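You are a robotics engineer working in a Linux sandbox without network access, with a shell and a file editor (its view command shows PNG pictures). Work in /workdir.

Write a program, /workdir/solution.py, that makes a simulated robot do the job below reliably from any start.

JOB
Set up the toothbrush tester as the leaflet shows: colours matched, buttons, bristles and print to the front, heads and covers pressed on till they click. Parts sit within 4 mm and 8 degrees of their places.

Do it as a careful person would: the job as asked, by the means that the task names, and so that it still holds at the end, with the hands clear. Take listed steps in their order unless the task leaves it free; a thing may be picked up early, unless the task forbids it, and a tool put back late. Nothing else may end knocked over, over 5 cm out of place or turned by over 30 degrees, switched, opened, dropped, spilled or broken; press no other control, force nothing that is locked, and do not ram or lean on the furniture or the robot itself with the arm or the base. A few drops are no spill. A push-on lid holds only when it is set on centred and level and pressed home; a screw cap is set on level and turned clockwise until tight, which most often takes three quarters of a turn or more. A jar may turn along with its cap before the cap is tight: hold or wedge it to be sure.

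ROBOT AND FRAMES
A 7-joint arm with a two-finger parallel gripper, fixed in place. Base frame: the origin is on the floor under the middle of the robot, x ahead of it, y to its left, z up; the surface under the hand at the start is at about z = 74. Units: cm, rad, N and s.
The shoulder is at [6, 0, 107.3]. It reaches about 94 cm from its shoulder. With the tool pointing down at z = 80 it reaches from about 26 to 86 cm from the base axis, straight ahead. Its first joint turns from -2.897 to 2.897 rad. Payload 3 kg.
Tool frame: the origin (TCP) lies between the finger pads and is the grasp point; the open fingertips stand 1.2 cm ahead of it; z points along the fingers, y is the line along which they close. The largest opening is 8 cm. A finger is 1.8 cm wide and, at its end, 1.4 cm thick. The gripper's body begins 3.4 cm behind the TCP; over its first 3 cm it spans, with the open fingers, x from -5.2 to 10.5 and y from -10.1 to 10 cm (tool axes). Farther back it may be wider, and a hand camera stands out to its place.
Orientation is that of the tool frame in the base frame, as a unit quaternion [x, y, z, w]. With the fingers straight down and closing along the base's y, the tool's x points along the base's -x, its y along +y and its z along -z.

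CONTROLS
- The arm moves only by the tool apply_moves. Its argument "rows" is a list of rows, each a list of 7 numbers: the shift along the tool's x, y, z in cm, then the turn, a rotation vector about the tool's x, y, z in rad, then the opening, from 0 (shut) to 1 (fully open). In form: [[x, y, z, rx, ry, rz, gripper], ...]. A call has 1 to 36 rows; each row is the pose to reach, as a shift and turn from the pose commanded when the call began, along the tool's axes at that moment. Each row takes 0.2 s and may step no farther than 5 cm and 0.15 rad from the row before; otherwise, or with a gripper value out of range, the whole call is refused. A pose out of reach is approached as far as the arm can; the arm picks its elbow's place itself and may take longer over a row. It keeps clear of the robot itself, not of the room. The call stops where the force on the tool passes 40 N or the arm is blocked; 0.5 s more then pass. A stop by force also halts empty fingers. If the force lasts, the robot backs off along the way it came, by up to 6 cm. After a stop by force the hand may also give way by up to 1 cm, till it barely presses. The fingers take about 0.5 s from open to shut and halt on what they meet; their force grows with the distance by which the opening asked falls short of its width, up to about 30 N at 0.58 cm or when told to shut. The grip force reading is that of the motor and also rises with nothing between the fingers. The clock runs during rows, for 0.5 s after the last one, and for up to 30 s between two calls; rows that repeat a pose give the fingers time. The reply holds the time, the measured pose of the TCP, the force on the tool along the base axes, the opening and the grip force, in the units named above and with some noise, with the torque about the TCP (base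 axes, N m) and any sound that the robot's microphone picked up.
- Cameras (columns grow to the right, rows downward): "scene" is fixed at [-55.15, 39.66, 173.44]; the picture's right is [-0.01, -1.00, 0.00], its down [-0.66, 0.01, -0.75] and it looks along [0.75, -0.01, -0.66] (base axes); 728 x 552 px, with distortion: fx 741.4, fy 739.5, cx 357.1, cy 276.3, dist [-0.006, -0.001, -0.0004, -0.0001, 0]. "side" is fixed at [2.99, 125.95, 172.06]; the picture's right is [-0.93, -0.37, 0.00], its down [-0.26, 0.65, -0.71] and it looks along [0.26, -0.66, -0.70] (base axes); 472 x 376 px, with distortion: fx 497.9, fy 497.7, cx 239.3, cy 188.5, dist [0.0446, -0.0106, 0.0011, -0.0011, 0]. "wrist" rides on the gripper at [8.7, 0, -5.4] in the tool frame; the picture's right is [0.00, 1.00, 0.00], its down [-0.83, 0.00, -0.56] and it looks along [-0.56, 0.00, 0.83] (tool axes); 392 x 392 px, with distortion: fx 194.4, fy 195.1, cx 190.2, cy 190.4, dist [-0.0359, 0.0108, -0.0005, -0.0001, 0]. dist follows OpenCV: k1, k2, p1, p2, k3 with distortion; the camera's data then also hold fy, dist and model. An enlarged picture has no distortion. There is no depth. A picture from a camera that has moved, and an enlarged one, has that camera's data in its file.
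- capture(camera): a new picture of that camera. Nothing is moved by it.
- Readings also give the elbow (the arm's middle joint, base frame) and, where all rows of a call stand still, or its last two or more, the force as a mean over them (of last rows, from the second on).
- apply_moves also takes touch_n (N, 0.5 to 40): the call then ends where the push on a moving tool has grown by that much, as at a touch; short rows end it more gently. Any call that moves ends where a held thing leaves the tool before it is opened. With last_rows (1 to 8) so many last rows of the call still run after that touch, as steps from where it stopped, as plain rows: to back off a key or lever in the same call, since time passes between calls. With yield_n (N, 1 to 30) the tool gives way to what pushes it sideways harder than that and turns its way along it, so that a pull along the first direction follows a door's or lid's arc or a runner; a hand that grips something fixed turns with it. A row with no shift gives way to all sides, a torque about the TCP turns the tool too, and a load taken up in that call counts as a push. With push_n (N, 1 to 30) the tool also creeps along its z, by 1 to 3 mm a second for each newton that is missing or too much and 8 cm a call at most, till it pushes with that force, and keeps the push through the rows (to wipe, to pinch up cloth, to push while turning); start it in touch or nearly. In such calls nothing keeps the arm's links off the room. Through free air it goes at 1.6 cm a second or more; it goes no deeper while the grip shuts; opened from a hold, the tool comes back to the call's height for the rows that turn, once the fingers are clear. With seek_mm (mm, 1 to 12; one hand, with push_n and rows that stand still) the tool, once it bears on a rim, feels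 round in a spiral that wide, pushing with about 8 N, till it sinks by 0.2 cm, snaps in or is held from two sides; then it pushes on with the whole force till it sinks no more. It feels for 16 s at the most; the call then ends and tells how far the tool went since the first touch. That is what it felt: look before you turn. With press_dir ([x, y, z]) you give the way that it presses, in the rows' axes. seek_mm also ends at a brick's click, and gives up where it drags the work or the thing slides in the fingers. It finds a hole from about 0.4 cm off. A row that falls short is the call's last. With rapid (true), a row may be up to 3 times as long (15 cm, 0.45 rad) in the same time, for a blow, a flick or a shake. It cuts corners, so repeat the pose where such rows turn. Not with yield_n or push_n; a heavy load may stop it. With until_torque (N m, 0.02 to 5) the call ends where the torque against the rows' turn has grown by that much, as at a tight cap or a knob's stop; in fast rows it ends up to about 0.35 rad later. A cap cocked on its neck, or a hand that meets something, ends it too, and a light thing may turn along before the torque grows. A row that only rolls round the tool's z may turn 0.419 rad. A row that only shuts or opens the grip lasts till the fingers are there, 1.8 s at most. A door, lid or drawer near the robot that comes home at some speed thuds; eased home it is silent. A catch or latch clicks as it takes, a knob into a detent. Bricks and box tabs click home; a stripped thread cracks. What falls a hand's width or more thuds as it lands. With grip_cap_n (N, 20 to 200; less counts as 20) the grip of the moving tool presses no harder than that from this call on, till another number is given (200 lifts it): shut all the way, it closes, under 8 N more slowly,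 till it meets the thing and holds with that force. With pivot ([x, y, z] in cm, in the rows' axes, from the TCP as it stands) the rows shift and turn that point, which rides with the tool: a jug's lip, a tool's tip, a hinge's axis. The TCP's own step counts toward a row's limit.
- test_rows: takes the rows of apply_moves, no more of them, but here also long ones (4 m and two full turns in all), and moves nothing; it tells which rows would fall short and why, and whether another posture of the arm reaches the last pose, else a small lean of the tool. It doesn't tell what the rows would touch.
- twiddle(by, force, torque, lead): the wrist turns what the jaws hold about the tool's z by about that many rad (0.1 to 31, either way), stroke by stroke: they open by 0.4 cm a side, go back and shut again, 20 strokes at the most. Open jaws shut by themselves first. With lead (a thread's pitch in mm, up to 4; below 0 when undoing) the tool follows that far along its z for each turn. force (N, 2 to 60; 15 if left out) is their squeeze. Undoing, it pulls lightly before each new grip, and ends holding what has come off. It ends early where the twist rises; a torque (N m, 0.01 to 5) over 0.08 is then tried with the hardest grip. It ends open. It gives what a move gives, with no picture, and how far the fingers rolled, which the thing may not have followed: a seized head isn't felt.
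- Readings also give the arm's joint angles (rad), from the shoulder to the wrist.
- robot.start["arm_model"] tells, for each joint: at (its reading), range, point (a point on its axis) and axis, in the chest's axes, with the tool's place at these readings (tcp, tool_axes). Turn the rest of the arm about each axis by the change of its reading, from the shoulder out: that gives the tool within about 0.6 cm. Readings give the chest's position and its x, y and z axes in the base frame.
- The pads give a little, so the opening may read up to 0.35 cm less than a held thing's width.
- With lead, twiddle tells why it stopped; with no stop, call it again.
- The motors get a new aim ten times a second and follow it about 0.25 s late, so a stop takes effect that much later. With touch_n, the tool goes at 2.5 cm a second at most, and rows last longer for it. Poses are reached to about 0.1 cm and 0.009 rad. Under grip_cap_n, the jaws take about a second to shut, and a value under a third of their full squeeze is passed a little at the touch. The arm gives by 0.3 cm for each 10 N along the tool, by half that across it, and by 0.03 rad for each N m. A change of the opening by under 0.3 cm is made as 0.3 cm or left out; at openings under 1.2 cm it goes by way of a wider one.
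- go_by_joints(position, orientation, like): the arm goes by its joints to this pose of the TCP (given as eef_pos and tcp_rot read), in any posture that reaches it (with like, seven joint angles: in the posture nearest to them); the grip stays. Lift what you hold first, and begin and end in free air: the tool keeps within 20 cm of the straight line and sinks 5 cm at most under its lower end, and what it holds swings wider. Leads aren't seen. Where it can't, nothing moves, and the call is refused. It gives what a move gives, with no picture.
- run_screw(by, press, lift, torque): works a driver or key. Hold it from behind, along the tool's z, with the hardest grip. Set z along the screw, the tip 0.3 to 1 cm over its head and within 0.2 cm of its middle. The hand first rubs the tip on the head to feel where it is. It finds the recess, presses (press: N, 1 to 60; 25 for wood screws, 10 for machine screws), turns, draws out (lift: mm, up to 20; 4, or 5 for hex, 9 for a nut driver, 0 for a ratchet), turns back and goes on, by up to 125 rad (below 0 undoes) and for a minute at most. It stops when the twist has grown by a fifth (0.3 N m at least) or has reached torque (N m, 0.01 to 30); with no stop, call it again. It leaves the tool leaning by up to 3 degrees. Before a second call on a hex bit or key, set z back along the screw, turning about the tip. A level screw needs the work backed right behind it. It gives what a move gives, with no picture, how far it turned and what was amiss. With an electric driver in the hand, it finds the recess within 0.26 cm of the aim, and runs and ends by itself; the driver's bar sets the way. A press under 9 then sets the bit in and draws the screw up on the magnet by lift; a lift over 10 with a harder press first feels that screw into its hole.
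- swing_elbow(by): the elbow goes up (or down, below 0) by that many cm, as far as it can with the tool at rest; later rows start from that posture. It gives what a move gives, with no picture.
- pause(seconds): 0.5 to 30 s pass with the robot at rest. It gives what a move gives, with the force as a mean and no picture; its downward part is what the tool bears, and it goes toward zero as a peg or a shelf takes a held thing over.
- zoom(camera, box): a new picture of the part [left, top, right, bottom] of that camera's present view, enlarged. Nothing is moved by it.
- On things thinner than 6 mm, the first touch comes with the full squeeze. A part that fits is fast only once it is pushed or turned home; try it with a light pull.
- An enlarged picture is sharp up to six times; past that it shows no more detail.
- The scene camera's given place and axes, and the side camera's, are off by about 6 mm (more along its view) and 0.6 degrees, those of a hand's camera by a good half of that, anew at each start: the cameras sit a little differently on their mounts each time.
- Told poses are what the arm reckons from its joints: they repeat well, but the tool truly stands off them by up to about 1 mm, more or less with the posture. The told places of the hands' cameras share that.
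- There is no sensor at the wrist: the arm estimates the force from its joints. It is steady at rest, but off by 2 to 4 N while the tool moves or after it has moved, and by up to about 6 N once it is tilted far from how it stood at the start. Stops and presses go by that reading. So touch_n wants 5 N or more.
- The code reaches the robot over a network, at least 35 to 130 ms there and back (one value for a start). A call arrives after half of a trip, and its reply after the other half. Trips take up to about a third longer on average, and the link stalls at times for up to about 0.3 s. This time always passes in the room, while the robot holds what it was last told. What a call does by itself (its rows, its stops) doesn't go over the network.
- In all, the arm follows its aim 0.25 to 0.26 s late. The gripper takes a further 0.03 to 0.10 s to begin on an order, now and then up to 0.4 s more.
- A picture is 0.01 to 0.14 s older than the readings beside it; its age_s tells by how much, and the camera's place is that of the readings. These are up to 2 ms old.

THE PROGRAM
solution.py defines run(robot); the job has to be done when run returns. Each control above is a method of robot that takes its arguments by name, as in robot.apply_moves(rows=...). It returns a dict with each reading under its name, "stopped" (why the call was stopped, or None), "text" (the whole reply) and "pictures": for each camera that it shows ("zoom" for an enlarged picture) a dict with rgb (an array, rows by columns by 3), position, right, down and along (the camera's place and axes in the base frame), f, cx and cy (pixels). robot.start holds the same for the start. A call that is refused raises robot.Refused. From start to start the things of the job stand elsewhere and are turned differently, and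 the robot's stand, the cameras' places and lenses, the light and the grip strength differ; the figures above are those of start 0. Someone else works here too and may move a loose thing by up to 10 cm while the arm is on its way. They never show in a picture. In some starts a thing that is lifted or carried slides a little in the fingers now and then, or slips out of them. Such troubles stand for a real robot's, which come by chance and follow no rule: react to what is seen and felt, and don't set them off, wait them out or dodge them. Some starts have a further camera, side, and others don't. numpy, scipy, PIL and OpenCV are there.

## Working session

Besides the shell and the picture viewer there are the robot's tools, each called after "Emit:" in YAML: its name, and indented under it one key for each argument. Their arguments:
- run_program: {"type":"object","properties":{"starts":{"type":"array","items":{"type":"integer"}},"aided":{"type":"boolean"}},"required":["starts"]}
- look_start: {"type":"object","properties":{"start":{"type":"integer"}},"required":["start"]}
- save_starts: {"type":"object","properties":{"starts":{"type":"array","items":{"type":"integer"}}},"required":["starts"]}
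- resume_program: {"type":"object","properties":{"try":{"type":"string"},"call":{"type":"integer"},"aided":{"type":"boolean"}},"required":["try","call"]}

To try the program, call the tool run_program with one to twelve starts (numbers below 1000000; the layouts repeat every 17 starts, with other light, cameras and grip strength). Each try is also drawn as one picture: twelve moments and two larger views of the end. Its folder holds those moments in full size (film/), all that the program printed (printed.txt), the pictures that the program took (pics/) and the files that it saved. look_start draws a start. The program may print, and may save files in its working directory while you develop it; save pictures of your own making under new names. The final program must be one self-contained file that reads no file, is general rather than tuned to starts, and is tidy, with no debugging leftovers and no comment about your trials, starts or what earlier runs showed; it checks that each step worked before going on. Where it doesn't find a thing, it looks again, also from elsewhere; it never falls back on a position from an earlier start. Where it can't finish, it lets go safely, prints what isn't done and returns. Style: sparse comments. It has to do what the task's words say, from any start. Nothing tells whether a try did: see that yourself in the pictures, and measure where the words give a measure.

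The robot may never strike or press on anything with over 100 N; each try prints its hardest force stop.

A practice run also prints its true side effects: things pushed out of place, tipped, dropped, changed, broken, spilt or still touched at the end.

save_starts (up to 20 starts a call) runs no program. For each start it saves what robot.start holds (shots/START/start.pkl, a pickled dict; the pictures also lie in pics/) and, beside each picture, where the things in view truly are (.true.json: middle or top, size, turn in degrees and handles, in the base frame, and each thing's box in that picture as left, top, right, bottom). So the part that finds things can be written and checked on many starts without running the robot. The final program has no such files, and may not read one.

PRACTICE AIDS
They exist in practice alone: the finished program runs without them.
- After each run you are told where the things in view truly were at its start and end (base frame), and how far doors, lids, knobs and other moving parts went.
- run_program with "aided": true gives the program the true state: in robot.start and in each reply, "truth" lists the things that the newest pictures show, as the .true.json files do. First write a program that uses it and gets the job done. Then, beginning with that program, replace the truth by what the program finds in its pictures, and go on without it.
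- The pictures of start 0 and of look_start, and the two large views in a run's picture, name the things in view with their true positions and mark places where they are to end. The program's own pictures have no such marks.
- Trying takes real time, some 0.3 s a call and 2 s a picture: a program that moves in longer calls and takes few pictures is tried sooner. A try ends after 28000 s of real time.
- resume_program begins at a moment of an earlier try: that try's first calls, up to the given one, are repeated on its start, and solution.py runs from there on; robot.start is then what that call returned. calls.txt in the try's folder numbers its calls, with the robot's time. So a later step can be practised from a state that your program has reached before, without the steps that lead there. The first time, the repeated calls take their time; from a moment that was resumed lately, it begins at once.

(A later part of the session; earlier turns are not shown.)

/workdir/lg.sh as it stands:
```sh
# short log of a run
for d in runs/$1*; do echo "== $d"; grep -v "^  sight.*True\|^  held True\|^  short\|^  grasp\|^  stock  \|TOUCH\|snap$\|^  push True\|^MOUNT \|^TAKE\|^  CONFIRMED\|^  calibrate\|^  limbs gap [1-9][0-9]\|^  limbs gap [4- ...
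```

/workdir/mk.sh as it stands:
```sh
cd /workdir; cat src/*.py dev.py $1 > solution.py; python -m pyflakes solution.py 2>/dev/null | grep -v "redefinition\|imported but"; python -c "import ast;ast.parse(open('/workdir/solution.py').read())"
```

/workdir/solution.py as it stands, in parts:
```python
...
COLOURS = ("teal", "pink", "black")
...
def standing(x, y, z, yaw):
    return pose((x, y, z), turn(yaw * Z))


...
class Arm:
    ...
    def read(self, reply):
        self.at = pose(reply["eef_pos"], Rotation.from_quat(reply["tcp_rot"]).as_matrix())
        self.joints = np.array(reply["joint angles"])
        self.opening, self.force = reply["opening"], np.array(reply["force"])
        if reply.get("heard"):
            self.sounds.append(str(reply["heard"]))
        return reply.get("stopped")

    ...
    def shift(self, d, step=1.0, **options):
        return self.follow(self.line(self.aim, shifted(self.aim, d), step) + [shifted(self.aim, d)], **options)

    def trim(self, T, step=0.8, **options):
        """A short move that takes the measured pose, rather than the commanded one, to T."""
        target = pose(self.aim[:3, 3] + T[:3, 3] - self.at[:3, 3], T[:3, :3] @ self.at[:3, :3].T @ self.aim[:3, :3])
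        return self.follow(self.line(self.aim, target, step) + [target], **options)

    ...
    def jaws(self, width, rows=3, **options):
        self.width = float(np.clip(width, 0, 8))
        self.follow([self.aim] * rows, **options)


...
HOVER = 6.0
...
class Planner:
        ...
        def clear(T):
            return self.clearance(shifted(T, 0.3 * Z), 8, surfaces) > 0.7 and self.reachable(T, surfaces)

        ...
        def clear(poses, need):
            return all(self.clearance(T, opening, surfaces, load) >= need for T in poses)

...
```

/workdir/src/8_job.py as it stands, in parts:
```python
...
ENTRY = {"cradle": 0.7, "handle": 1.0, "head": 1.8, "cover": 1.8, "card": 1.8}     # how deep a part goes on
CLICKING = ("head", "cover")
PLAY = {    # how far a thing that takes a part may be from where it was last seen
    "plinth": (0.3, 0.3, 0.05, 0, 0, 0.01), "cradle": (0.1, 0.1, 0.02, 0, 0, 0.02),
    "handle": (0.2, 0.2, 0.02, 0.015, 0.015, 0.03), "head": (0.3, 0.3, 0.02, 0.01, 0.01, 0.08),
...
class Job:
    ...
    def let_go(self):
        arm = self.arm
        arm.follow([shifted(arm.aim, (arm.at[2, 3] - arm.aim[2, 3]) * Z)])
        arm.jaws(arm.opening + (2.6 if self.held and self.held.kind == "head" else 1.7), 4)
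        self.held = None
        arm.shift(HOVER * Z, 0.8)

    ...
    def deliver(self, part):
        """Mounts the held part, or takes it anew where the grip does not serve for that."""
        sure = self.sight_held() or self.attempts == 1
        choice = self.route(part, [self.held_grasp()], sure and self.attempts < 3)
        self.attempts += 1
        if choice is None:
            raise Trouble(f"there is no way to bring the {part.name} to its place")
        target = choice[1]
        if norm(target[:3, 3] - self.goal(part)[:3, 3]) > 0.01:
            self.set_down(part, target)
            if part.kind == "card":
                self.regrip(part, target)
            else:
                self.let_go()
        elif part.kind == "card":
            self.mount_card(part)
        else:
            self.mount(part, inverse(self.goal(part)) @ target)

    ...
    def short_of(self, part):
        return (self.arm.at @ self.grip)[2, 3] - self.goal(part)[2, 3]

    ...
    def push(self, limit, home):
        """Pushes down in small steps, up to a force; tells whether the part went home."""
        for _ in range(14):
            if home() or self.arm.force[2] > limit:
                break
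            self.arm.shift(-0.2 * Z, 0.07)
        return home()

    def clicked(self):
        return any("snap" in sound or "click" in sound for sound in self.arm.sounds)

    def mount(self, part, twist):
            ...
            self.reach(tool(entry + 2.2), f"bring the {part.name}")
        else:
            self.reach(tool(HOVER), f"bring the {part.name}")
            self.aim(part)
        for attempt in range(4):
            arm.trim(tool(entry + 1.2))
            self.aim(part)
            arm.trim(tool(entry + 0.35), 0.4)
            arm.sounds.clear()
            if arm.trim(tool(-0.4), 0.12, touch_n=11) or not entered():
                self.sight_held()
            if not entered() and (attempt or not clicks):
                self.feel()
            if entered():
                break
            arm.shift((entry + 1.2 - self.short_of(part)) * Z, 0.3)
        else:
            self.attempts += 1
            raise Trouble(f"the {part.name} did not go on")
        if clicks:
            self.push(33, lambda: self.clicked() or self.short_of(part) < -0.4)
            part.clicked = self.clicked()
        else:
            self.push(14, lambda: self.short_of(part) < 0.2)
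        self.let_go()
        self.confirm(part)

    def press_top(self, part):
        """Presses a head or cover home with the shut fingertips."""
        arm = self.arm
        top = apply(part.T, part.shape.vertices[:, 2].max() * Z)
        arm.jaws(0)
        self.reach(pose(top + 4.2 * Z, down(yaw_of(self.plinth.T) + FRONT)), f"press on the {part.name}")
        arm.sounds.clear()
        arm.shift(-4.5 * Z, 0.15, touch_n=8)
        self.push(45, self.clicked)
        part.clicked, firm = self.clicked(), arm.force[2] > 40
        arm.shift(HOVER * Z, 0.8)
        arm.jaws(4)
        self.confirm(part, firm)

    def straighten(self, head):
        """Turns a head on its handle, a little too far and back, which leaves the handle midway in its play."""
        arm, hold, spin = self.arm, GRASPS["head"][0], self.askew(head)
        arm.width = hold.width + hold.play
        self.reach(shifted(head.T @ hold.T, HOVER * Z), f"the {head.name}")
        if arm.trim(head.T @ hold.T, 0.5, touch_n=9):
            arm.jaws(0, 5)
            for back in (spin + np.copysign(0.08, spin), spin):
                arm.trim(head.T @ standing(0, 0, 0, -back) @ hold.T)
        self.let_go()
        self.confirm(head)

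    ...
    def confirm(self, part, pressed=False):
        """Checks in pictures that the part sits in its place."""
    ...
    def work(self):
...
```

Emit:
resume_program:
  try: "045_start1021"
  call: 234
  aided: true

```text
start 1021: the program ran to its end; ended at 444 s after 70 calls; force stops 0; side effects: tb teal head is still touched; picture: runs/050_start1021/film.png
truly, at the start (base frame, cm): brush cradle middle [26.0, 39.2, 75.6], turned 178.0 degrees; teal toothbrush handle middle [25.7, 72.6, 82.0], turned -65.0 degrees; brush cradle middle [32.7, 31.5, 75.6], turned -11.0 degrees; pink toothbrush handle middle [28.3, 67.0, 82.0], turned -65.0 degrees; brush cradle middle [5.8, 75.8, 75.6], turned 61.0 degrees; black toothbrush handle middle [23.0, 78.2, 82.0], turned -65.0 degrees; back card middle [64.8, 40.4, 81.4], turned -42.0 degrees; teal brush head middle [55.1, 22.0, 78.7], turned -56.0 degrees; teal head cover middle [47.9, 19.5, 75.0], turned -46.0 degrees; pink brush head middle [49.0, 31.2, 78.7], turned -56.0 degrees; pink head cover middle [45.7, 14.4, 75.0], turned -27.0 degrees; black brush head middle [52.1, 26.6, 78.7], turned -56.0 degrees; black head cover middle [41.2, 22.1, 75.0], turned -47.0 degrees; tester plinth middle [40.0, 47.0, 75.5], turned -45.0 degrees; handle holder middle [25.7, 72.6, 75.7], turned -65.0 degrees
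truly, at the end (base frame, cm): brush cradle middle [33.6, 51.7, 77.9], turned 135.0 degrees; teal toothbrush handle middle [33.7, 51.8, 85.9], turned -45.0 degrees; brush cradle middle [39.1, 46.2, 77.9], turned -45.0 degrees; pink toothbrush handle middle [39.1, 46.2, 85.9], turned -45.0 degrees; brush cradle middle [44.7, 40.6, 77.9], turned 135.0 degrees; black toothbrush handle middle [44.7, 40.6, 85.9], turned -45.0 degrees; back card middle [64.8, 40.4, 81.4], turned -42.0 degrees; teal brush head middle [33.7, 51.9, 94.9], turned -44.0 degrees; teal head cover middle [47.9, 19.5, 75.0], turned -46.0 degrees; pink brush head middle [49.0, 31.2, 78.7], turned -56.0 degrees; pink head cover middle [45.7, 14.4, 75.0], turned -27.0 degrees; black brush head middle [52.0, 26.6, 78.7], turned -56.0 degrees; black head cover middle [41.2, 22.1, 75.0], turned -47.0 degrees; tester plinth middle [40.0, 47.0, 75.5], turned -45.0 degrees; handle holder middle [25.7, 72.6, 75.7], turned -65.0 degrees; leaflet middle [62.0, 71.1, 87.3], turned -55.0 degrees
```

```bash
cd /workdir && cut -c1-150 runs/050_start1021/out.txt | grep -v "^   \[\|!!" | head -50
```

```text
start z 98.42 F 1 [] [(85.9, -45.0), (96.9, -45.0)]
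turned z 98.40 F -0 [] [(85.9, -45.0), (96.9, -21.0)]
touch z 96.94 F 1 [] [(85.9, -45.0), (95.5, -21.0)]
0 z 96.94 F 4 [] [(85.9, -45.0), (95.5, -21.0)]
1 z 96.93 F 7 [] [(85.9, -45.0), (95.5, -21.0)]
2 z 96.89 F 9 [] [(85.9, -45.0), (95.4, -21.0)]
3 z 96.83 F 12 [] [(85.9, -45.0), (95.4, -21.0)]
4 z 96.80 F 16 [] [(85.9, -45.0), (95.3, -21.0)]
5 z 96.41 F 12 [] [(85.9, -45.0), (94.9, -21.0)]
6 z 96.40 F 17 [] [(85.9, -45.0), (94.9, -21.0)]
7 z 96.38 F 18 [] [(85.9, -45.0), (94.9, -21.0)]
8 z 96.38 F 23 [] [(85.9, -45.0), (94.9, -21.0)]
9 z 96.37 F 26 [] [(85.9, -45.0), (94.9, -21.0)]
ease z 96.40 F 2 [] [(85.9, -45.0), (95.0, -21.0)]
pull z 96.74 F -1 [] [(86.2, -45.0), (95.3, -21.0)]
down z 96.41 F 0 [] [(85.9, -45.0), (95.0, -21.0)]
turn 0 z 96.41 F 2 [] [(85.9, -49.0), (95.0, -24.0)]
turn 1 z 96.41 F 0 [] [(85.9, -49.0), (95.0, -28.0)]
turn 2 z 96.41 F 2 ['snap'] [(85.9, -49.0), (95.0, -32.0)]
turn 3 z 96.41 F 2 [] [(85.9, -49.0), (95.0, -36.0)]
turn 4 z 96.41 F -0 [] [(85.9, -49.0), (95.0, -40.0)]
turn 5 z 96.41 F -0 [] [(85.9, -49.0), (95.0, -44.0)]
turn 6 z 96.41 F -0 [] [(85.9, -49.0), (95.0, -48.0)]
back z 96.41 F 1 [] [(85.9, -45.0), (95.0, -44.0)]
pull z 96.76 F -2 [] [(86.2, -45.0), (95.3, -44.0)]
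down z 96.41 F -0 [] [(85.9, -45.0), (95.0, -44.0)]
push 0 z 96.41 F 4 [] [(85.9, -45.0), (95.0, -44.0)]
push 1 z 96.40 F 7 [] [(85.9, -45.0), (95.0, -44.0)]
push 2 z 96.39 F 11 [] [(85.9, -45.0), (94.9, -44.0)]
push 3 z 96.39 F 14 [] [(85.9, -45.0), (94.9, -44.0)]
push 4 z 96.39 F 18 [] [(85.9, -45.0), (94.9, -44.0)]
push 5 z 96.39 F 21 [] [(85.9, -45.0), (94.9, -44.0)]
push 6 z 96.38 F 26 [] [(85.9, -45.0), (94.9, -44.0)]
push 7 z 96.37 F 29 [] [(85.9, -45.0), (94.9, -44.0)]
push 8 z 96.30 F 30 [] [(85.9, -45.0), (94.9, -44.0)]
END calls 70 t 443.8 done 0
```

```bash
cd /workdir && cat ed.py && cat > /tmp/e1.py <<'E'
p='/workdir/src/8_job.py'; s=open(p).read()
def sub(a,b):
    global s
    assert s.count(a)==1,(s.count(a),a); s=s.replace(a,b)
sub('''        """Pushes down in small steps, up to a force; tells whether the part went home."""
        for _ in range(14):
            if home() or self.arm.force[2] > limit:
                break
            self.arm.shift(-0.2 * Z, 0.07)
        return home()
''','''        """Pushes down in small steps till the part is home; tells whether the force reached a limit first."""
        for _ in range(16):
            if home():
                break
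            if self.arm.force[2] > limit or not self.arm.shift(-0.2 * Z, 0.07):
                return True
        return False
''')
sub('''            self.push(33, lambda: self.clicked() or self.short_of(part) < -0.4)
            part.clicked = self.clicked()
        else:
            self.push(14, lambda: self.short_of(part) < 0.2)
        self.let_go()
        self.confirm(part)
''','''            self.push(FIRM, lambda: self.clicked() or self.short_of(part) < -0.4)
        else:
            self.push(14, lambda: self.short_of(part) < 0.2)
        self.let_go()
        part.clicked = clicks and self.clicked()
        self.confirm(part)
''')
sub('''        self.push(45, self.clicked)
        part.clicked, firm = self.clicked(), arm.force[2] > 40
        arm.shift(HOVER * Z, 0.8)
        arm.jaws(4)
''','''        firm = self.push(FIRM, self.clicked)
        arm.shift(HOVER * Z, 0.8)
        arm.jaws(4)
        part.clicked = self.clicked()
''')
sub('''        """Turns a head on its handle, a little too far and back, which leaves the handle midway in its play."""
''','''        """Turns a head on its handle, a little too far and back, which leaves the handle midway in its play.
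        A head that went on askew clicks only now."""
''')
sub('''        if arm.trim(head.T @ hold.T, 0.5, touch_n=9):
''','''        arm.sounds.clear()
        if arm.trim(head.T @ hold.T, 0.5, touch_n=9):
''')
sub('''        self.let_go()
        self.confirm(head)
''','''        self.let_go()
        head.clicked = head.clicked or self.clicked()
        self.confirm(head)
''')
sub('''CLICKING = ("head", "cover")
''','''CLICKING = ("head", "cover")
FIRM = 33       # the force, in N, up to which these are pressed on
''')
open(p,'w').write(s)
E
python /tmp/e1.py; sed -i 's/\^  push True/^  push False/' lg.sh
cat > xe.py <<'E'
# exercise the seating branches: turned head, pressed too lightly, click not heard
def experiment(robot):
    j=Job(robot); seen=set(); k=int(abs(j.eye.lens['f'])*1000)%3
    modes=dict(zip([(kind,COLOURS[(i+k)%3]) for kind in ('head','cover') for i in range(3)],['turned','light','deaf','light','deaf',None]))
    print(modes); st={}
    m0,a0,p0,c0=j.mount,j.aim,j.push,j.clicked
    def mount(part,twist):
        st['mode']=None if part in seen else modes.get((part.kind,part.ink)); seen.add(part); print('MODE',st['mode'])
        try: m0(part,twist)
        finally: st['mode']=None
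    def aim(part):
        a0(part)
        if st.get('mode')=='turned': j.grip=j.grip@standing(0,0,0,(0.45,-0.6,0.35)[k])
    j.mount,j.aim=mount,aim
    j.push=lambda limit,home: p0(3 if st.get('mode')=='light' else 24 if st.get('mode')=='deaf' else limit,home)
    j.clicked=lambda: c0() and st.get('mode')!='deaf'
    j.work()
E
sh mk.sh xe.py
```

```text
def sub(f,a,b,cnt=1):
    f='/workdir/src/'+f if '/' not in f else f
    s=open(f).read(); assert a in s,(f,a); open(f,'w').write(s.replace(a,b,cnt))
def between(f,a,b,new):
    f='/workdir/src/'+f if '/' not in f else f
    s=open(f).read(); i=s.index(a); j=s.index(b,i) if b else len(s); open(f,'w').write(s[:i]+new+s[j:])
```

Emit:
run_program:
  starts: [422,423,424]
  aided: true

```text
start 422: the program ran to its end; ended at 920 s after 535 calls; force stops 0; side effects: none; picture: runs/051_start422/film.png
truly, at the start (base frame, cm): brush cradle middle [38.2, -11.8, 75.6], turned -19.0 degrees; teal toothbrush handle middle [48.2, -26.5, 82.0], turned -171.0 degrees; brush cradle middle [40.2, -50.4, 75.6], turned -151.0 degrees; pink toothbrush handle middle [42.1, -27.4, 82.0], turned -171.0 degrees; brush cradle middle [48.2, -45.6, 75.6], turned -121.0 degrees; black toothbrush handle middle [54.3, -25.5, 82.0], turned -171.0 degrees; back card middle [16.1, -66.5, 81.4], turned -126.0 degrees; teal brush head middle [1.8, -60.2, 78.7], turned -150.0 degrees; teal head cover middle [-0.3, -51.4, 75.0], turned -169.0 degrees; pink brush head middle [11.3, -54.8, 78.7], turned -150.0 degrees; pink head cover middle [-1.3, -67.2, 75.0], turned -145.0 degrees; black brush head middle [6.6, -57.5, 78.7], turned -150.0 degrees; black head cover middle [10.3, -37.7, 75.0], turned -126.0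 degrees; handle holder middle [48.2, -26.5, 75.7], turned -171.0 degrees
truly, at the end (base frame, cm): brush cradle middle [23.0, -48.2, 77.9], turned -135.0 degrees; teal toothbrush handle middle [34.0, -37.1, 85.9], turned -135.0 degrees; brush cradle middle [28.5, -42.7, 77.9], turned 45.0 degrees; pink toothbrush handle middle [28.6, -42.7, 85.9], turned -135.0 degrees; brush cradle middle [34.0, -37.1, 77.9], turned -135.0 degrees; black toothbrush handle middle [23.0, -48.2, 85.9], turned -135.0 degrees; back card middle [32.4, -46.6, 82.2], turned -135.0 degrees; teal brush head middle [33.9, -37.0, 95.0], turned -135.0 degrees; teal head cover middle [33.8, -36.9, 97.6], turned -133.0 degrees; pink brush head middle [28.5, -42.6, 95.0], turned -135.0 degrees; pink head cover middle [28.3, -42.5, 97.6], turned 135.0 degrees; black brush head middle [23.0, -48.1, 95.0], turned -135.0 degrees; black head cover middle [22.8, -48.0, 97.6], turned -45.0 degrees; head holder middle [6.6, -57.6, 75.3], turned -150.0 degrees; poster holder middle [16.1, -66.5, 75.3], turned -126.0 degrees

start 423: the program ran to its end; ended at 976 s after 566 calls; force stops 0; side effects: none; picture: runs/051_start423/film.png
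truly, at the start (base frame, cm): brush cradle middle [19.2, 59.6, 75.6], turned -54.0 degrees; teal toothbrush handle middle [28.8, 67.0, 82.0], turned -40.0 degrees; brush cradle middle [38.4, 69.7, 75.6], turned 24.0 degrees; pink toothbrush handle middle [33.6, 63.0, 82.0], turned -40.0 degrees; brush cradle middle [26.1, 48.5, 75.6], turned 124.0 degrees; black toothbrush handle middle [24.0, 70.9, 82.0], turned -40.0 degrees; back card middle [73.9, 28.1, 81.4], turned -54.0 degrees; teal brush head middle [66.5, 22.0, 78.7], turned -42.0 degrees; teal head cover middle [53.1, 18.7, 75.0], turned 141.0 degrees; pink brush head middle [58.3, 29.3, 78.7], turned -42.0 degrees; pink head cover middle [70.6, 17.7, 75.0], turned -30.0 degrees; black brush head middle [62.4, 25.7, 78.7], turned -42.0 degrees; black head cover middle [48.3, 19.5, 75.0], turned -69.0 degrees; handle holder middle [28.8, 67.0, 75.7], turned -40.0 degrees; tester plinth middle [47.0, 47.0, 75.5], turned -45.0 degrees
truly, at the end (base frame, cm): brush cradle middle [51.7, 40.7, 77.9], turned -45.0 degrees; teal toothbrush handle middle [40.6, 51.8, 85.9], turned -44.0 degrees; brush cradle middle [40.6, 51.7, 77.9], turned -44.0 degrees; pink toothbrush handle middle [46.2, 46.2, 85.9], turned -45.0 degrees; brush cradle middle [46.2, 46.2, 77.9], turned 135.0 degrees; black toothbrush handle middle [51.7, 40.7, 85.9], turned -45.0 degrees; back card middle [50.4, 50.4, 82.2], turned -45.0 degrees; teal brush head middle [40.6, 51.7, 95.0], turned -45.0 degrees; teal head cover middle [40.4, 51.5, 97.6], turned -135.0 degrees; pink brush head middle [46.1, 46.1, 95.0], turned -45.0 degrees; pink head cover middle [46.0, 46.0, 97.6], turned -45.0 degrees; black brush head middle [51.6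, 40.7, 95.0], turned -45.0 degrees; black head cover middle [51.5, 40.5, 97.6], turned -45.0 degrees; head holder middle [62.5, 25.8, 75.3], turned -42.0 degrees; poster holder middle [73.9, 28.1, 75.3], turned -54.0 degrees

start 424: the program ran to its end; ended at 869 s after 497 calls; force stops 0; side effects: none; picture: runs/051_start424/film.png
truly, at the start (base frame, cm): brush cradle middle [21.7, 56.9, 75.6], turned -37.0 degrees; teal toothbrush handle middle [32.5, 61.2, 82.0], turned -39.0 degrees; brush cradle middle [57.8, 52.1, 75.6], turned 178.0 degrees; pink toothbrush handle middle [37.4, 57.3, 82.0], turned -39.0 degrees; brush cradle middle [37.6, 35.4, 75.6], turned 85.0 degrees; black toothbrush handle middle [27.7, 65.0, 82.0], turned -39.0 degrees; back card middle [78.0, 35.0, 81.4], turned -42.0 degrees; teal brush head middle [72.3, 17.0, 78.7], turned -28.0 degrees; teal head cover middle [53.8, 24.7, 75.0], turned -90.0 degrees; pink brush head middle [62.7, 22.2, 78.7], turned -28.0 degrees; pink head cover middle [62.0, 12.6, 75.0], turned -71.0 degrees; black brush head middle [67.5, 19.6, 78.7], turned -28.0 degrees; black head cover middle [43.2, 24.8, 75.0], turned -18.0 degrees; tester plinth middle [50.5, 43.5, 75.5], turned -45.0 degrees; handle holder middle [32.5, 61.2, 75.7], turned -39.0 degrees
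truly, at the end (base frame, cm): brush cradle middle [55.2, 37.2, 77.9], turned -45.0 degrees; teal toothbrush handle middle [44.2, 48.2, 85.9], turned -44.0 degrees; brush cradle middle [44.2, 48.2, 77.9], turned 136.0 degrees; pink toothbrush handle middle [49.7, 42.7, 85.9], turned -45.0 degrees; brush cradle middle [49.7, 42.7, 77.9], turned 135.0 degrees; black toothbrush handle middle [55.3, 37.2, 85.9], turned -45.0 degrees; back card middle [54.0, 46.9, 82.2], turned -45.0 degrees; teal brush head middle [44.1, 48.1, 95.0], turned -45.0 degrees; teal head cover middle [44.0, 48.0, 97.6], turned -134.0 degrees; pink brush head middle [49.6, 42.6, 95.0], turned -45.0 degrees; pink head cover middle [49.5, 42.5, 97.6], turned -45.0 degrees; black brush head middle [55.2, 37.1, 95.0], turned -45.0 degrees; black head cover middle [55.1, 37.0, 97.6], turned -45.0 degrees; head holder middle [67.6, 19.7, 75.3], turned -28.0 degrees; poster holder middle [78.0, 35.0, 75.3], turned -42.0 degrees
```

```bash
cd /workdir; for d in runs/051*; do echo "== $d"; head -1 $d/out.txt | cut -c1-250; sed -n '/^TAKE teal head/,$p' $d/out.txt | grep -v "^  sight.*True\|^  held True\|^  grasp\|^  stock\|TOUCH\|^TAKE\|^MOUNT\|examined\|^REGRIP\|^SET_DOWN" | cut -c1-130; done
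```

```text
== runs/051_start422
{('head', 'teal'): 'turned', ('head', 'pink'): 'light', ('head', 'black'): 'deaf', ('cover', 'teal'): 'light', ('cover', 'pink'): 'deaf', ('cover', 'black'): None}
MODE turned
  push True F [-1.7  1.  36.4] short 0.01 
  UNSEATED teal head err [-0.01  0.    0.  ] yaw 0.5 tilt 0.9/1 share 0.97 v69
STRAIGHTEN teal head call 238 t 376.9
   [243] {} uv [-7.9 -1.2 22.5] F [-1.3, -1.1, -0.4] op 0.78  snap
  CONFIRMED teal head err [ 0.04 -0.02 -0.  ] yaw 0.5 tilt 0.9/1 share 0.97 v70
MODE light
  push True F [-0.9 -0.4  5. ] short 0.52 
  UNSEATED pink head err [ 0.06  0.03 -0.03] yaw -0.3 tilt 0.3/0 share 0.98 v79
PRESS_TOP pink head call 283 t 468.8
   [293] {} uv [-0.1 -1.  25.6] F [-1.7, 0.3, 12.7] op 0.0  snap
  push False F [-1.7  0.3 12.7] short 0.00 
  CONFIRMED pink head err [-0.02  0.09 -0.02] yaw -0.3 tilt 0.4/0 share 0.99 v80
MODE deaf
   [322] {} uv [ 7.8 -1.1 22.5] F [-0.2, -0.4, 10.3] op 0.78  snap
  push True F [-0.8  1.8 24.6] short 0.07 
  UNSEATED black head err [ 0.06  0.04 -0.01] yaw -0.1 tilt 0.8/0 share 0.97 v86
PRESS_TOP black head call 330 t 569.4
  push True F [-1.9  1.5 35.2] short 0.00 
  CONFIRMED black head err [-0.03  0.04 -0.05] yaw 0.4 tilt 0.6/0 share 0.98 v87
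MODE light
  push True F [-2.  -1.6  4.4] short 0.08 
  UNSEATED teal cover err [ 0.01 -0.01 -0.09] yaw -0.2 tilt 0.1/0 share 0.98 v94
PRESS_TOP teal cover call 374 t 643.4
   [383] {} uv [-7.8 -1.3 25.9] F [-1.3, 0.2, 18.7] op 0.0  snap
  push False F [-1.3  0.2 18.7] short 0.00 
  CONFIRMED teal cover err [ 0.   -0.01  0.01] yaw -0.2 tilt 0.2/0 share 0.97 v95
MODE deaf
   [413] {} uv [-0.  -1.3 24.2] F [-1.1, 0.4, 16.8] op 1.83  snap
  push True F [-1.3  1.1 24.8] short -0.05 
  UNSEATED pink cover err [-0.02 -0.04  0.07] yaw 0.0 tilt 0.1/0 share 0.97 v103
PRESS_TOP pink cover call 419 t 721.8
  push True F [-1.6  1.1 36.7] short 0.00 
  CONFIRMED pink cover err [ 0.06 -0.02  0.07] yaw 0.1 tilt 0.1/0 share 0.97 v104
MODE None
   [461] {} uv [ 7.8 -1.3 24.5] F [-1.6, 1.2, 16.7] op 1.86  snap
  push False F [-1.6  1.2 16.7] short -0.03 
  CONFIRMED black cover err [0.09 0.03 0.01] yaw 0.3 tilt 0.2/0 share 0.98 v112
  CONFIRMED card err [ 0.01  0.03 -0.04] yaw 0.1 tilt 2.2/2 share 0.99 v125
SURVEY call 516
the tester is set up
END calls 535 t 919.9 done 13
== runs/051_start423
{('head', 'teal'): 'turned', ('head', 'pink'): 'light', ('head', 'black'): 'deaf', ('cover', 'teal'): 'light', ('cover', 'pink'): 'deaf', ('cover', 'black'): None}
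MODE turned
  push False F [-0.8 -0.2 23.7] short -0.44 
  UNSEATED teal head err [ 0.03 -0.04  0.02] yaw 0.2 tilt 0.2/0 share 0.95 v66
STRAIGHTEN teal head call 212 t 329.1
   [217] {} uv [-7.8 -1.  22.5] F [0.9, 0.1, 1.7] op 0.8  snap
  CONFIRMED teal head err [ 0.02 -0.04 -0.02] yaw 0.5 tilt 0.7/0 share 0.96 v67
MODE light
  push True F [0.6 0.7 3.9] short 0.56 
  UNSEATED pink head err [ 0.06  0.08 -0.04] yaw 0.0 tilt 0.3/0 share 0.95 v78
PRESS_TOP pink head call 257 t 425.0
   [267] {} uv [ 0.  -1.  25.6] F [0.2, -0.9, 9.0] op 0.0  snap
  push False F [ 0.2 -0.9  9. ] short 0.00 
  CONFIRMED pink head err [ 0.02  0.06 -0.07] yaw -0.3 tilt 0.4/0 share 0.96 v79
MODE deaf
   [295] {} uv [ 7.8 -0.9 22.4] F [0.0, 0.3, 9.8] op 0.84  snap
  push True F [ 0.8  1.3 24.9] short -0.02 
  UNSEATED black head err [ 0.03 -0.   -0.05] yaw 1.0 tilt 0.5/0 share 0.95 v85
PRESS_TOP black head call 304 t 523.4
  push True F [-0.6 -2.5 34.9] short 0.00 
  CONFIRMED black head err [ 0.   -0.04 -0.05] yaw 0.1 tilt 0.5/0 share 0.95 v86
   !! teal head cover [53.1, 18.7, 75.0] 141.0 -> [56.9, 13.8, 75.1] 146.0 tilt 0 uv [ 30.5 -16.5   1.1]
  sight teal cover False err [-4.11  5.12 -0.05] yaw -10.9 tilt 0.0/0 share 0.03 v87
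   !! teal head cover [57.2, 13.5, 75.1] 146.0 -> [57.8, 12.7, 75.0] 147.0 tilt 0 uv [ 32.  -16.6   1. ]
the teal cover is not where it seemed to be
SURVEY call 334
MODE light
  push True F [0.1 0.  6.5] short 0.04 
  UNSEATED teal cover err [ 0.05  0.07 -0.07] yaw 0.4 tilt 0.1/0 share 0.96 v103
PRESS_TOP teal cover call 380 t 658.4
   [389] {} uv [-7.8 -1.3 25.9] F [-1.5, 0.0, 13.9] op 0.0  snap
  push False F [-1.5  0.  13.9] short 0.00 
  CONFIRMED teal cover err [ 0.04  0.08 -0.03] yaw 0.6 tilt 0.1/0 share 0.98 v104
FREE pink cover call 402 t 696.6
DRAG pink cover call 402 t 696.6
   !! pink head cover [70.6, 17.7, 75.0] -30.0 -> [73.6, 17.7, 75.0] -29.0 tilt 0 uv [39.6 -1.9  1. ]
MODE deaf
   [443] {} uv [ 0.1 -1.3 24.5] F [0.7, 1.4, 12.4] op 1.89  snap
  push True F [-2.8  0.4 24.9] short -0.05 
  UNSEATED pink cover err [-0.03  0.01  0.03] yaw 0.1 tilt 0.1/0 share 0.99 v116
PRESS_TOP pink cover call 452 t 787.5
  push True F [-0.4 -0.4 35.5] short 0.00 
  CONFIRMED pink cover err [ 0.02  0.02 -0.01] yaw 0.0 tilt 0.1/0 share 0.97 v117
MODE None
   [491] {} uv [ 7.9 -1.2 24.5] F [-2.2, 0.3, 12.5] op 1.89  snap
  push False F [-2.2  0.3 12.5] short -0.07 
  CONFIRMED black cover err [0.01 0.05 0.01] yaw 0.2 tilt 0.1/0 share 0.97 v124
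  limbs gap 30.8 dev 1.3 q [-0.25  0.68  0.24  1.74  0.65  1.38 -2.45]
  held False op 0.32 slip [-0.    0.01  0.  ] [-0.07 -0.01 -0.15] err [-0.05  0.01  0.01] yaw 0.0 tilt 0.2/0 share 0.89 v130
  CONFIRMED card err [-0.02 -0.   -0.06] yaw 0.0 tilt 1.2/1 share 0.98 v137
SURVEY call 547
the tester is set up
END calls 566 t 976.3 done 13
== runs/051_start424
{('head', 'teal'): 'turned', ('head', 'pink'): 'light', ('head', 'black'): 'deaf', ('cover', 'teal'): 'light', ('cover', 'pink'): 'deaf', ('cover', 'black'): None}
MODE turned
  push False F [-1.7 -1.4 24.1] short -0.44 
  UNSEATED teal head err [-0.02 -0.06  0.01] yaw -0.7 tilt 0.3/0 share 0.95 v65
STRAIGHTEN teal head call 211 t 346.9
   [216] {} uv [-7.8 -1.1 22.5] F [-2.2, -0.5, 0.0] op 0.8  snap
  CONFIRMED teal head err [-0.06 -0.01  0.01] yaw -0.2 tilt 0.6/0 share 0.95 v66
MODE light
  push True F [-2.3 -1.4  3.6] short 0.48 
  UNSEATED pink head err [ 0.16  0.19 -0.26] yaw -0.7 tilt 0.6/0 share 0.86 v72
PRESS_TOP pink head call 247 t 430.6
   [257] {} uv [ 0.  -0.9 25.6] F [-1.9, -0.4, 13.1] op 0.0  snap
  push False F [-1.9 -0.4 13.1] short 0.00 
  CONFIRMED pink head err [-0.03  0.   -0.02] yaw -0.5 tilt 0.3/0 share 0.96 v73
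MODE deaf
   [286] {} uv [ 7.9 -0.9 22.4] F [-2.9, -0.9, 15.2] op 0.82  snap
  push True F [-2.6 -0.3 26.1] short -0.12 
  UNSEATED black head err [-0.07 -0.03 -0.01] yaw 0.2 tilt 0.5/0 share 0.96 v79
PRESS_TOP black head call 294 t 517.7
  push True F [-1.  -1.1 35.4] short 0.00 
  CONFIRMED black head err [-0.07 -0.04 -0.03] yaw 0.8 tilt 0.4/0 share 0.98 v80
MODE light
  push True F [-1.7 -1.2  7.9] short 0.06 
  UNSEATED teal cover err [ 0.02 -0.03 -0.05] yaw 0.3 tilt 0.1/0 share 0.98 v87
PRESS_TOP teal cover call 335 t 586.4
   [345] {} uv [-7.9 -1.3 25.9] F [-1.3, 0.6, 15.8] op 0.0  snap
  push False F [-1.3  0.6 15.8] short 0.00 
  CONFIRMED teal cover err [-0.06  0.01 -0.  ] yaw 0.3 tilt 0.1/0 share 0.94 v88
MODE deaf
   [374] {} uv [-0.  -1.2 24.2] F [-2.6, -1.9, 16.3] op 1.86  snap
  push True F [-3.1 -1.7 25.8] short -0.04 
  UNSEATED pink cover err [-0.05 -0.03  0.03] yaw -0.4 tilt 0.2/0 share 1.00 v96
PRESS_TOP pink cover call 381 t 659.7
  push True F [-2.9 -2.1 34.8] short 0.00 
  CONFIRMED pink cover err [-0.07 -0.02  0.06] yaw -0.4 tilt 0.2/0 share 0.99 v97
MODE None
   [423] {} uv [ 7.9 -1.2 24.4] F [-2.2, -0.6, 15.6] op 1.86  snap
  push False F [-2.2 -0.6 15.6] short -0.02 
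  CONFIRMED black cover err [-0.07  0.03  0.04] yaw 0.3 tilt 0.1/0 share 0.95 v105
  held False op 0.3 slip [-0.02  0.06  0.  ] [ 0.46 -0.05 -0.11] err [ 0.03 -0.02 -0.03] yaw -0.2 tilt 0.4/0 share 0.88 v110
  CONFIRMED card err [-0.08  0.01  0.02] yaw 0.1 tilt 2.1/2 share 0.97 v118
SURVEY call 478
the tester is set up
END calls 497 t 868.6 done 13
```

```bash
cd /workdir && cat src/*.py > solution.py && cp solution.py src_final3.txt && python -c "import ast;ast.parse(open('solution.py').read())" && awk 'length>120' solution.py | wc -l && grep -n "open(\|pickle\|truth" solution.py; diff src_final2.txt src_final3.txt
```

```text
0
1480a1481
> FIRM = 33       # the force, in N, up to which these are pressed on
1942,1944c1943,1945
<         """Pushes down in small steps, up to a force; tells whether the part went home."""
<         for _ in range(14):
<             if home() or self.arm.force[2] > limit:
---
>         """Pushes down in small steps till the part is home; tells whether the force reached a limit first."""
>         for _ in range(16):
>             if home():
1946,1947c1947,1949
<             self.arm.shift(-0.2 * Z, 0.07)
<         return home()
---
>             if self.arm.force[2] > limit or not self.arm.shift(-0.2 * Z, 0.07):
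>                 return True
>         return False
1986,1987c1988
<             self.push(33, lambda: self.clicked() or self.short_of(part) < -0.4)
<             part.clicked = self.clicked()
---
>             self.push(FIRM, lambda: self.clicked() or self.short_of(part) < -0.4)
1990a1992
>         part.clicked = clicks and self.clicked()
2001,2002c2003
<         self.push(45, self.clicked)
<         part.clicked, firm = self.clicked(), arm.force[2] > 40
---
>         firm = self.push(FIRM, self.clicked)
2004a2006
>         part.clicked = self.clicked()
2008c2010,2011
<         """Turns a head on its handle, a little too far and back, which leaves the handle midway in its play."""
---
>         """Turns a head on its handle, a little too far and back, which leaves the handle midway in its play.
>         A head that went on askew clicks only now."""
2011a2015
>         arm.sounds.clear()
2016a2021
>         head.clicked = head.clicked or self.clicked()
```

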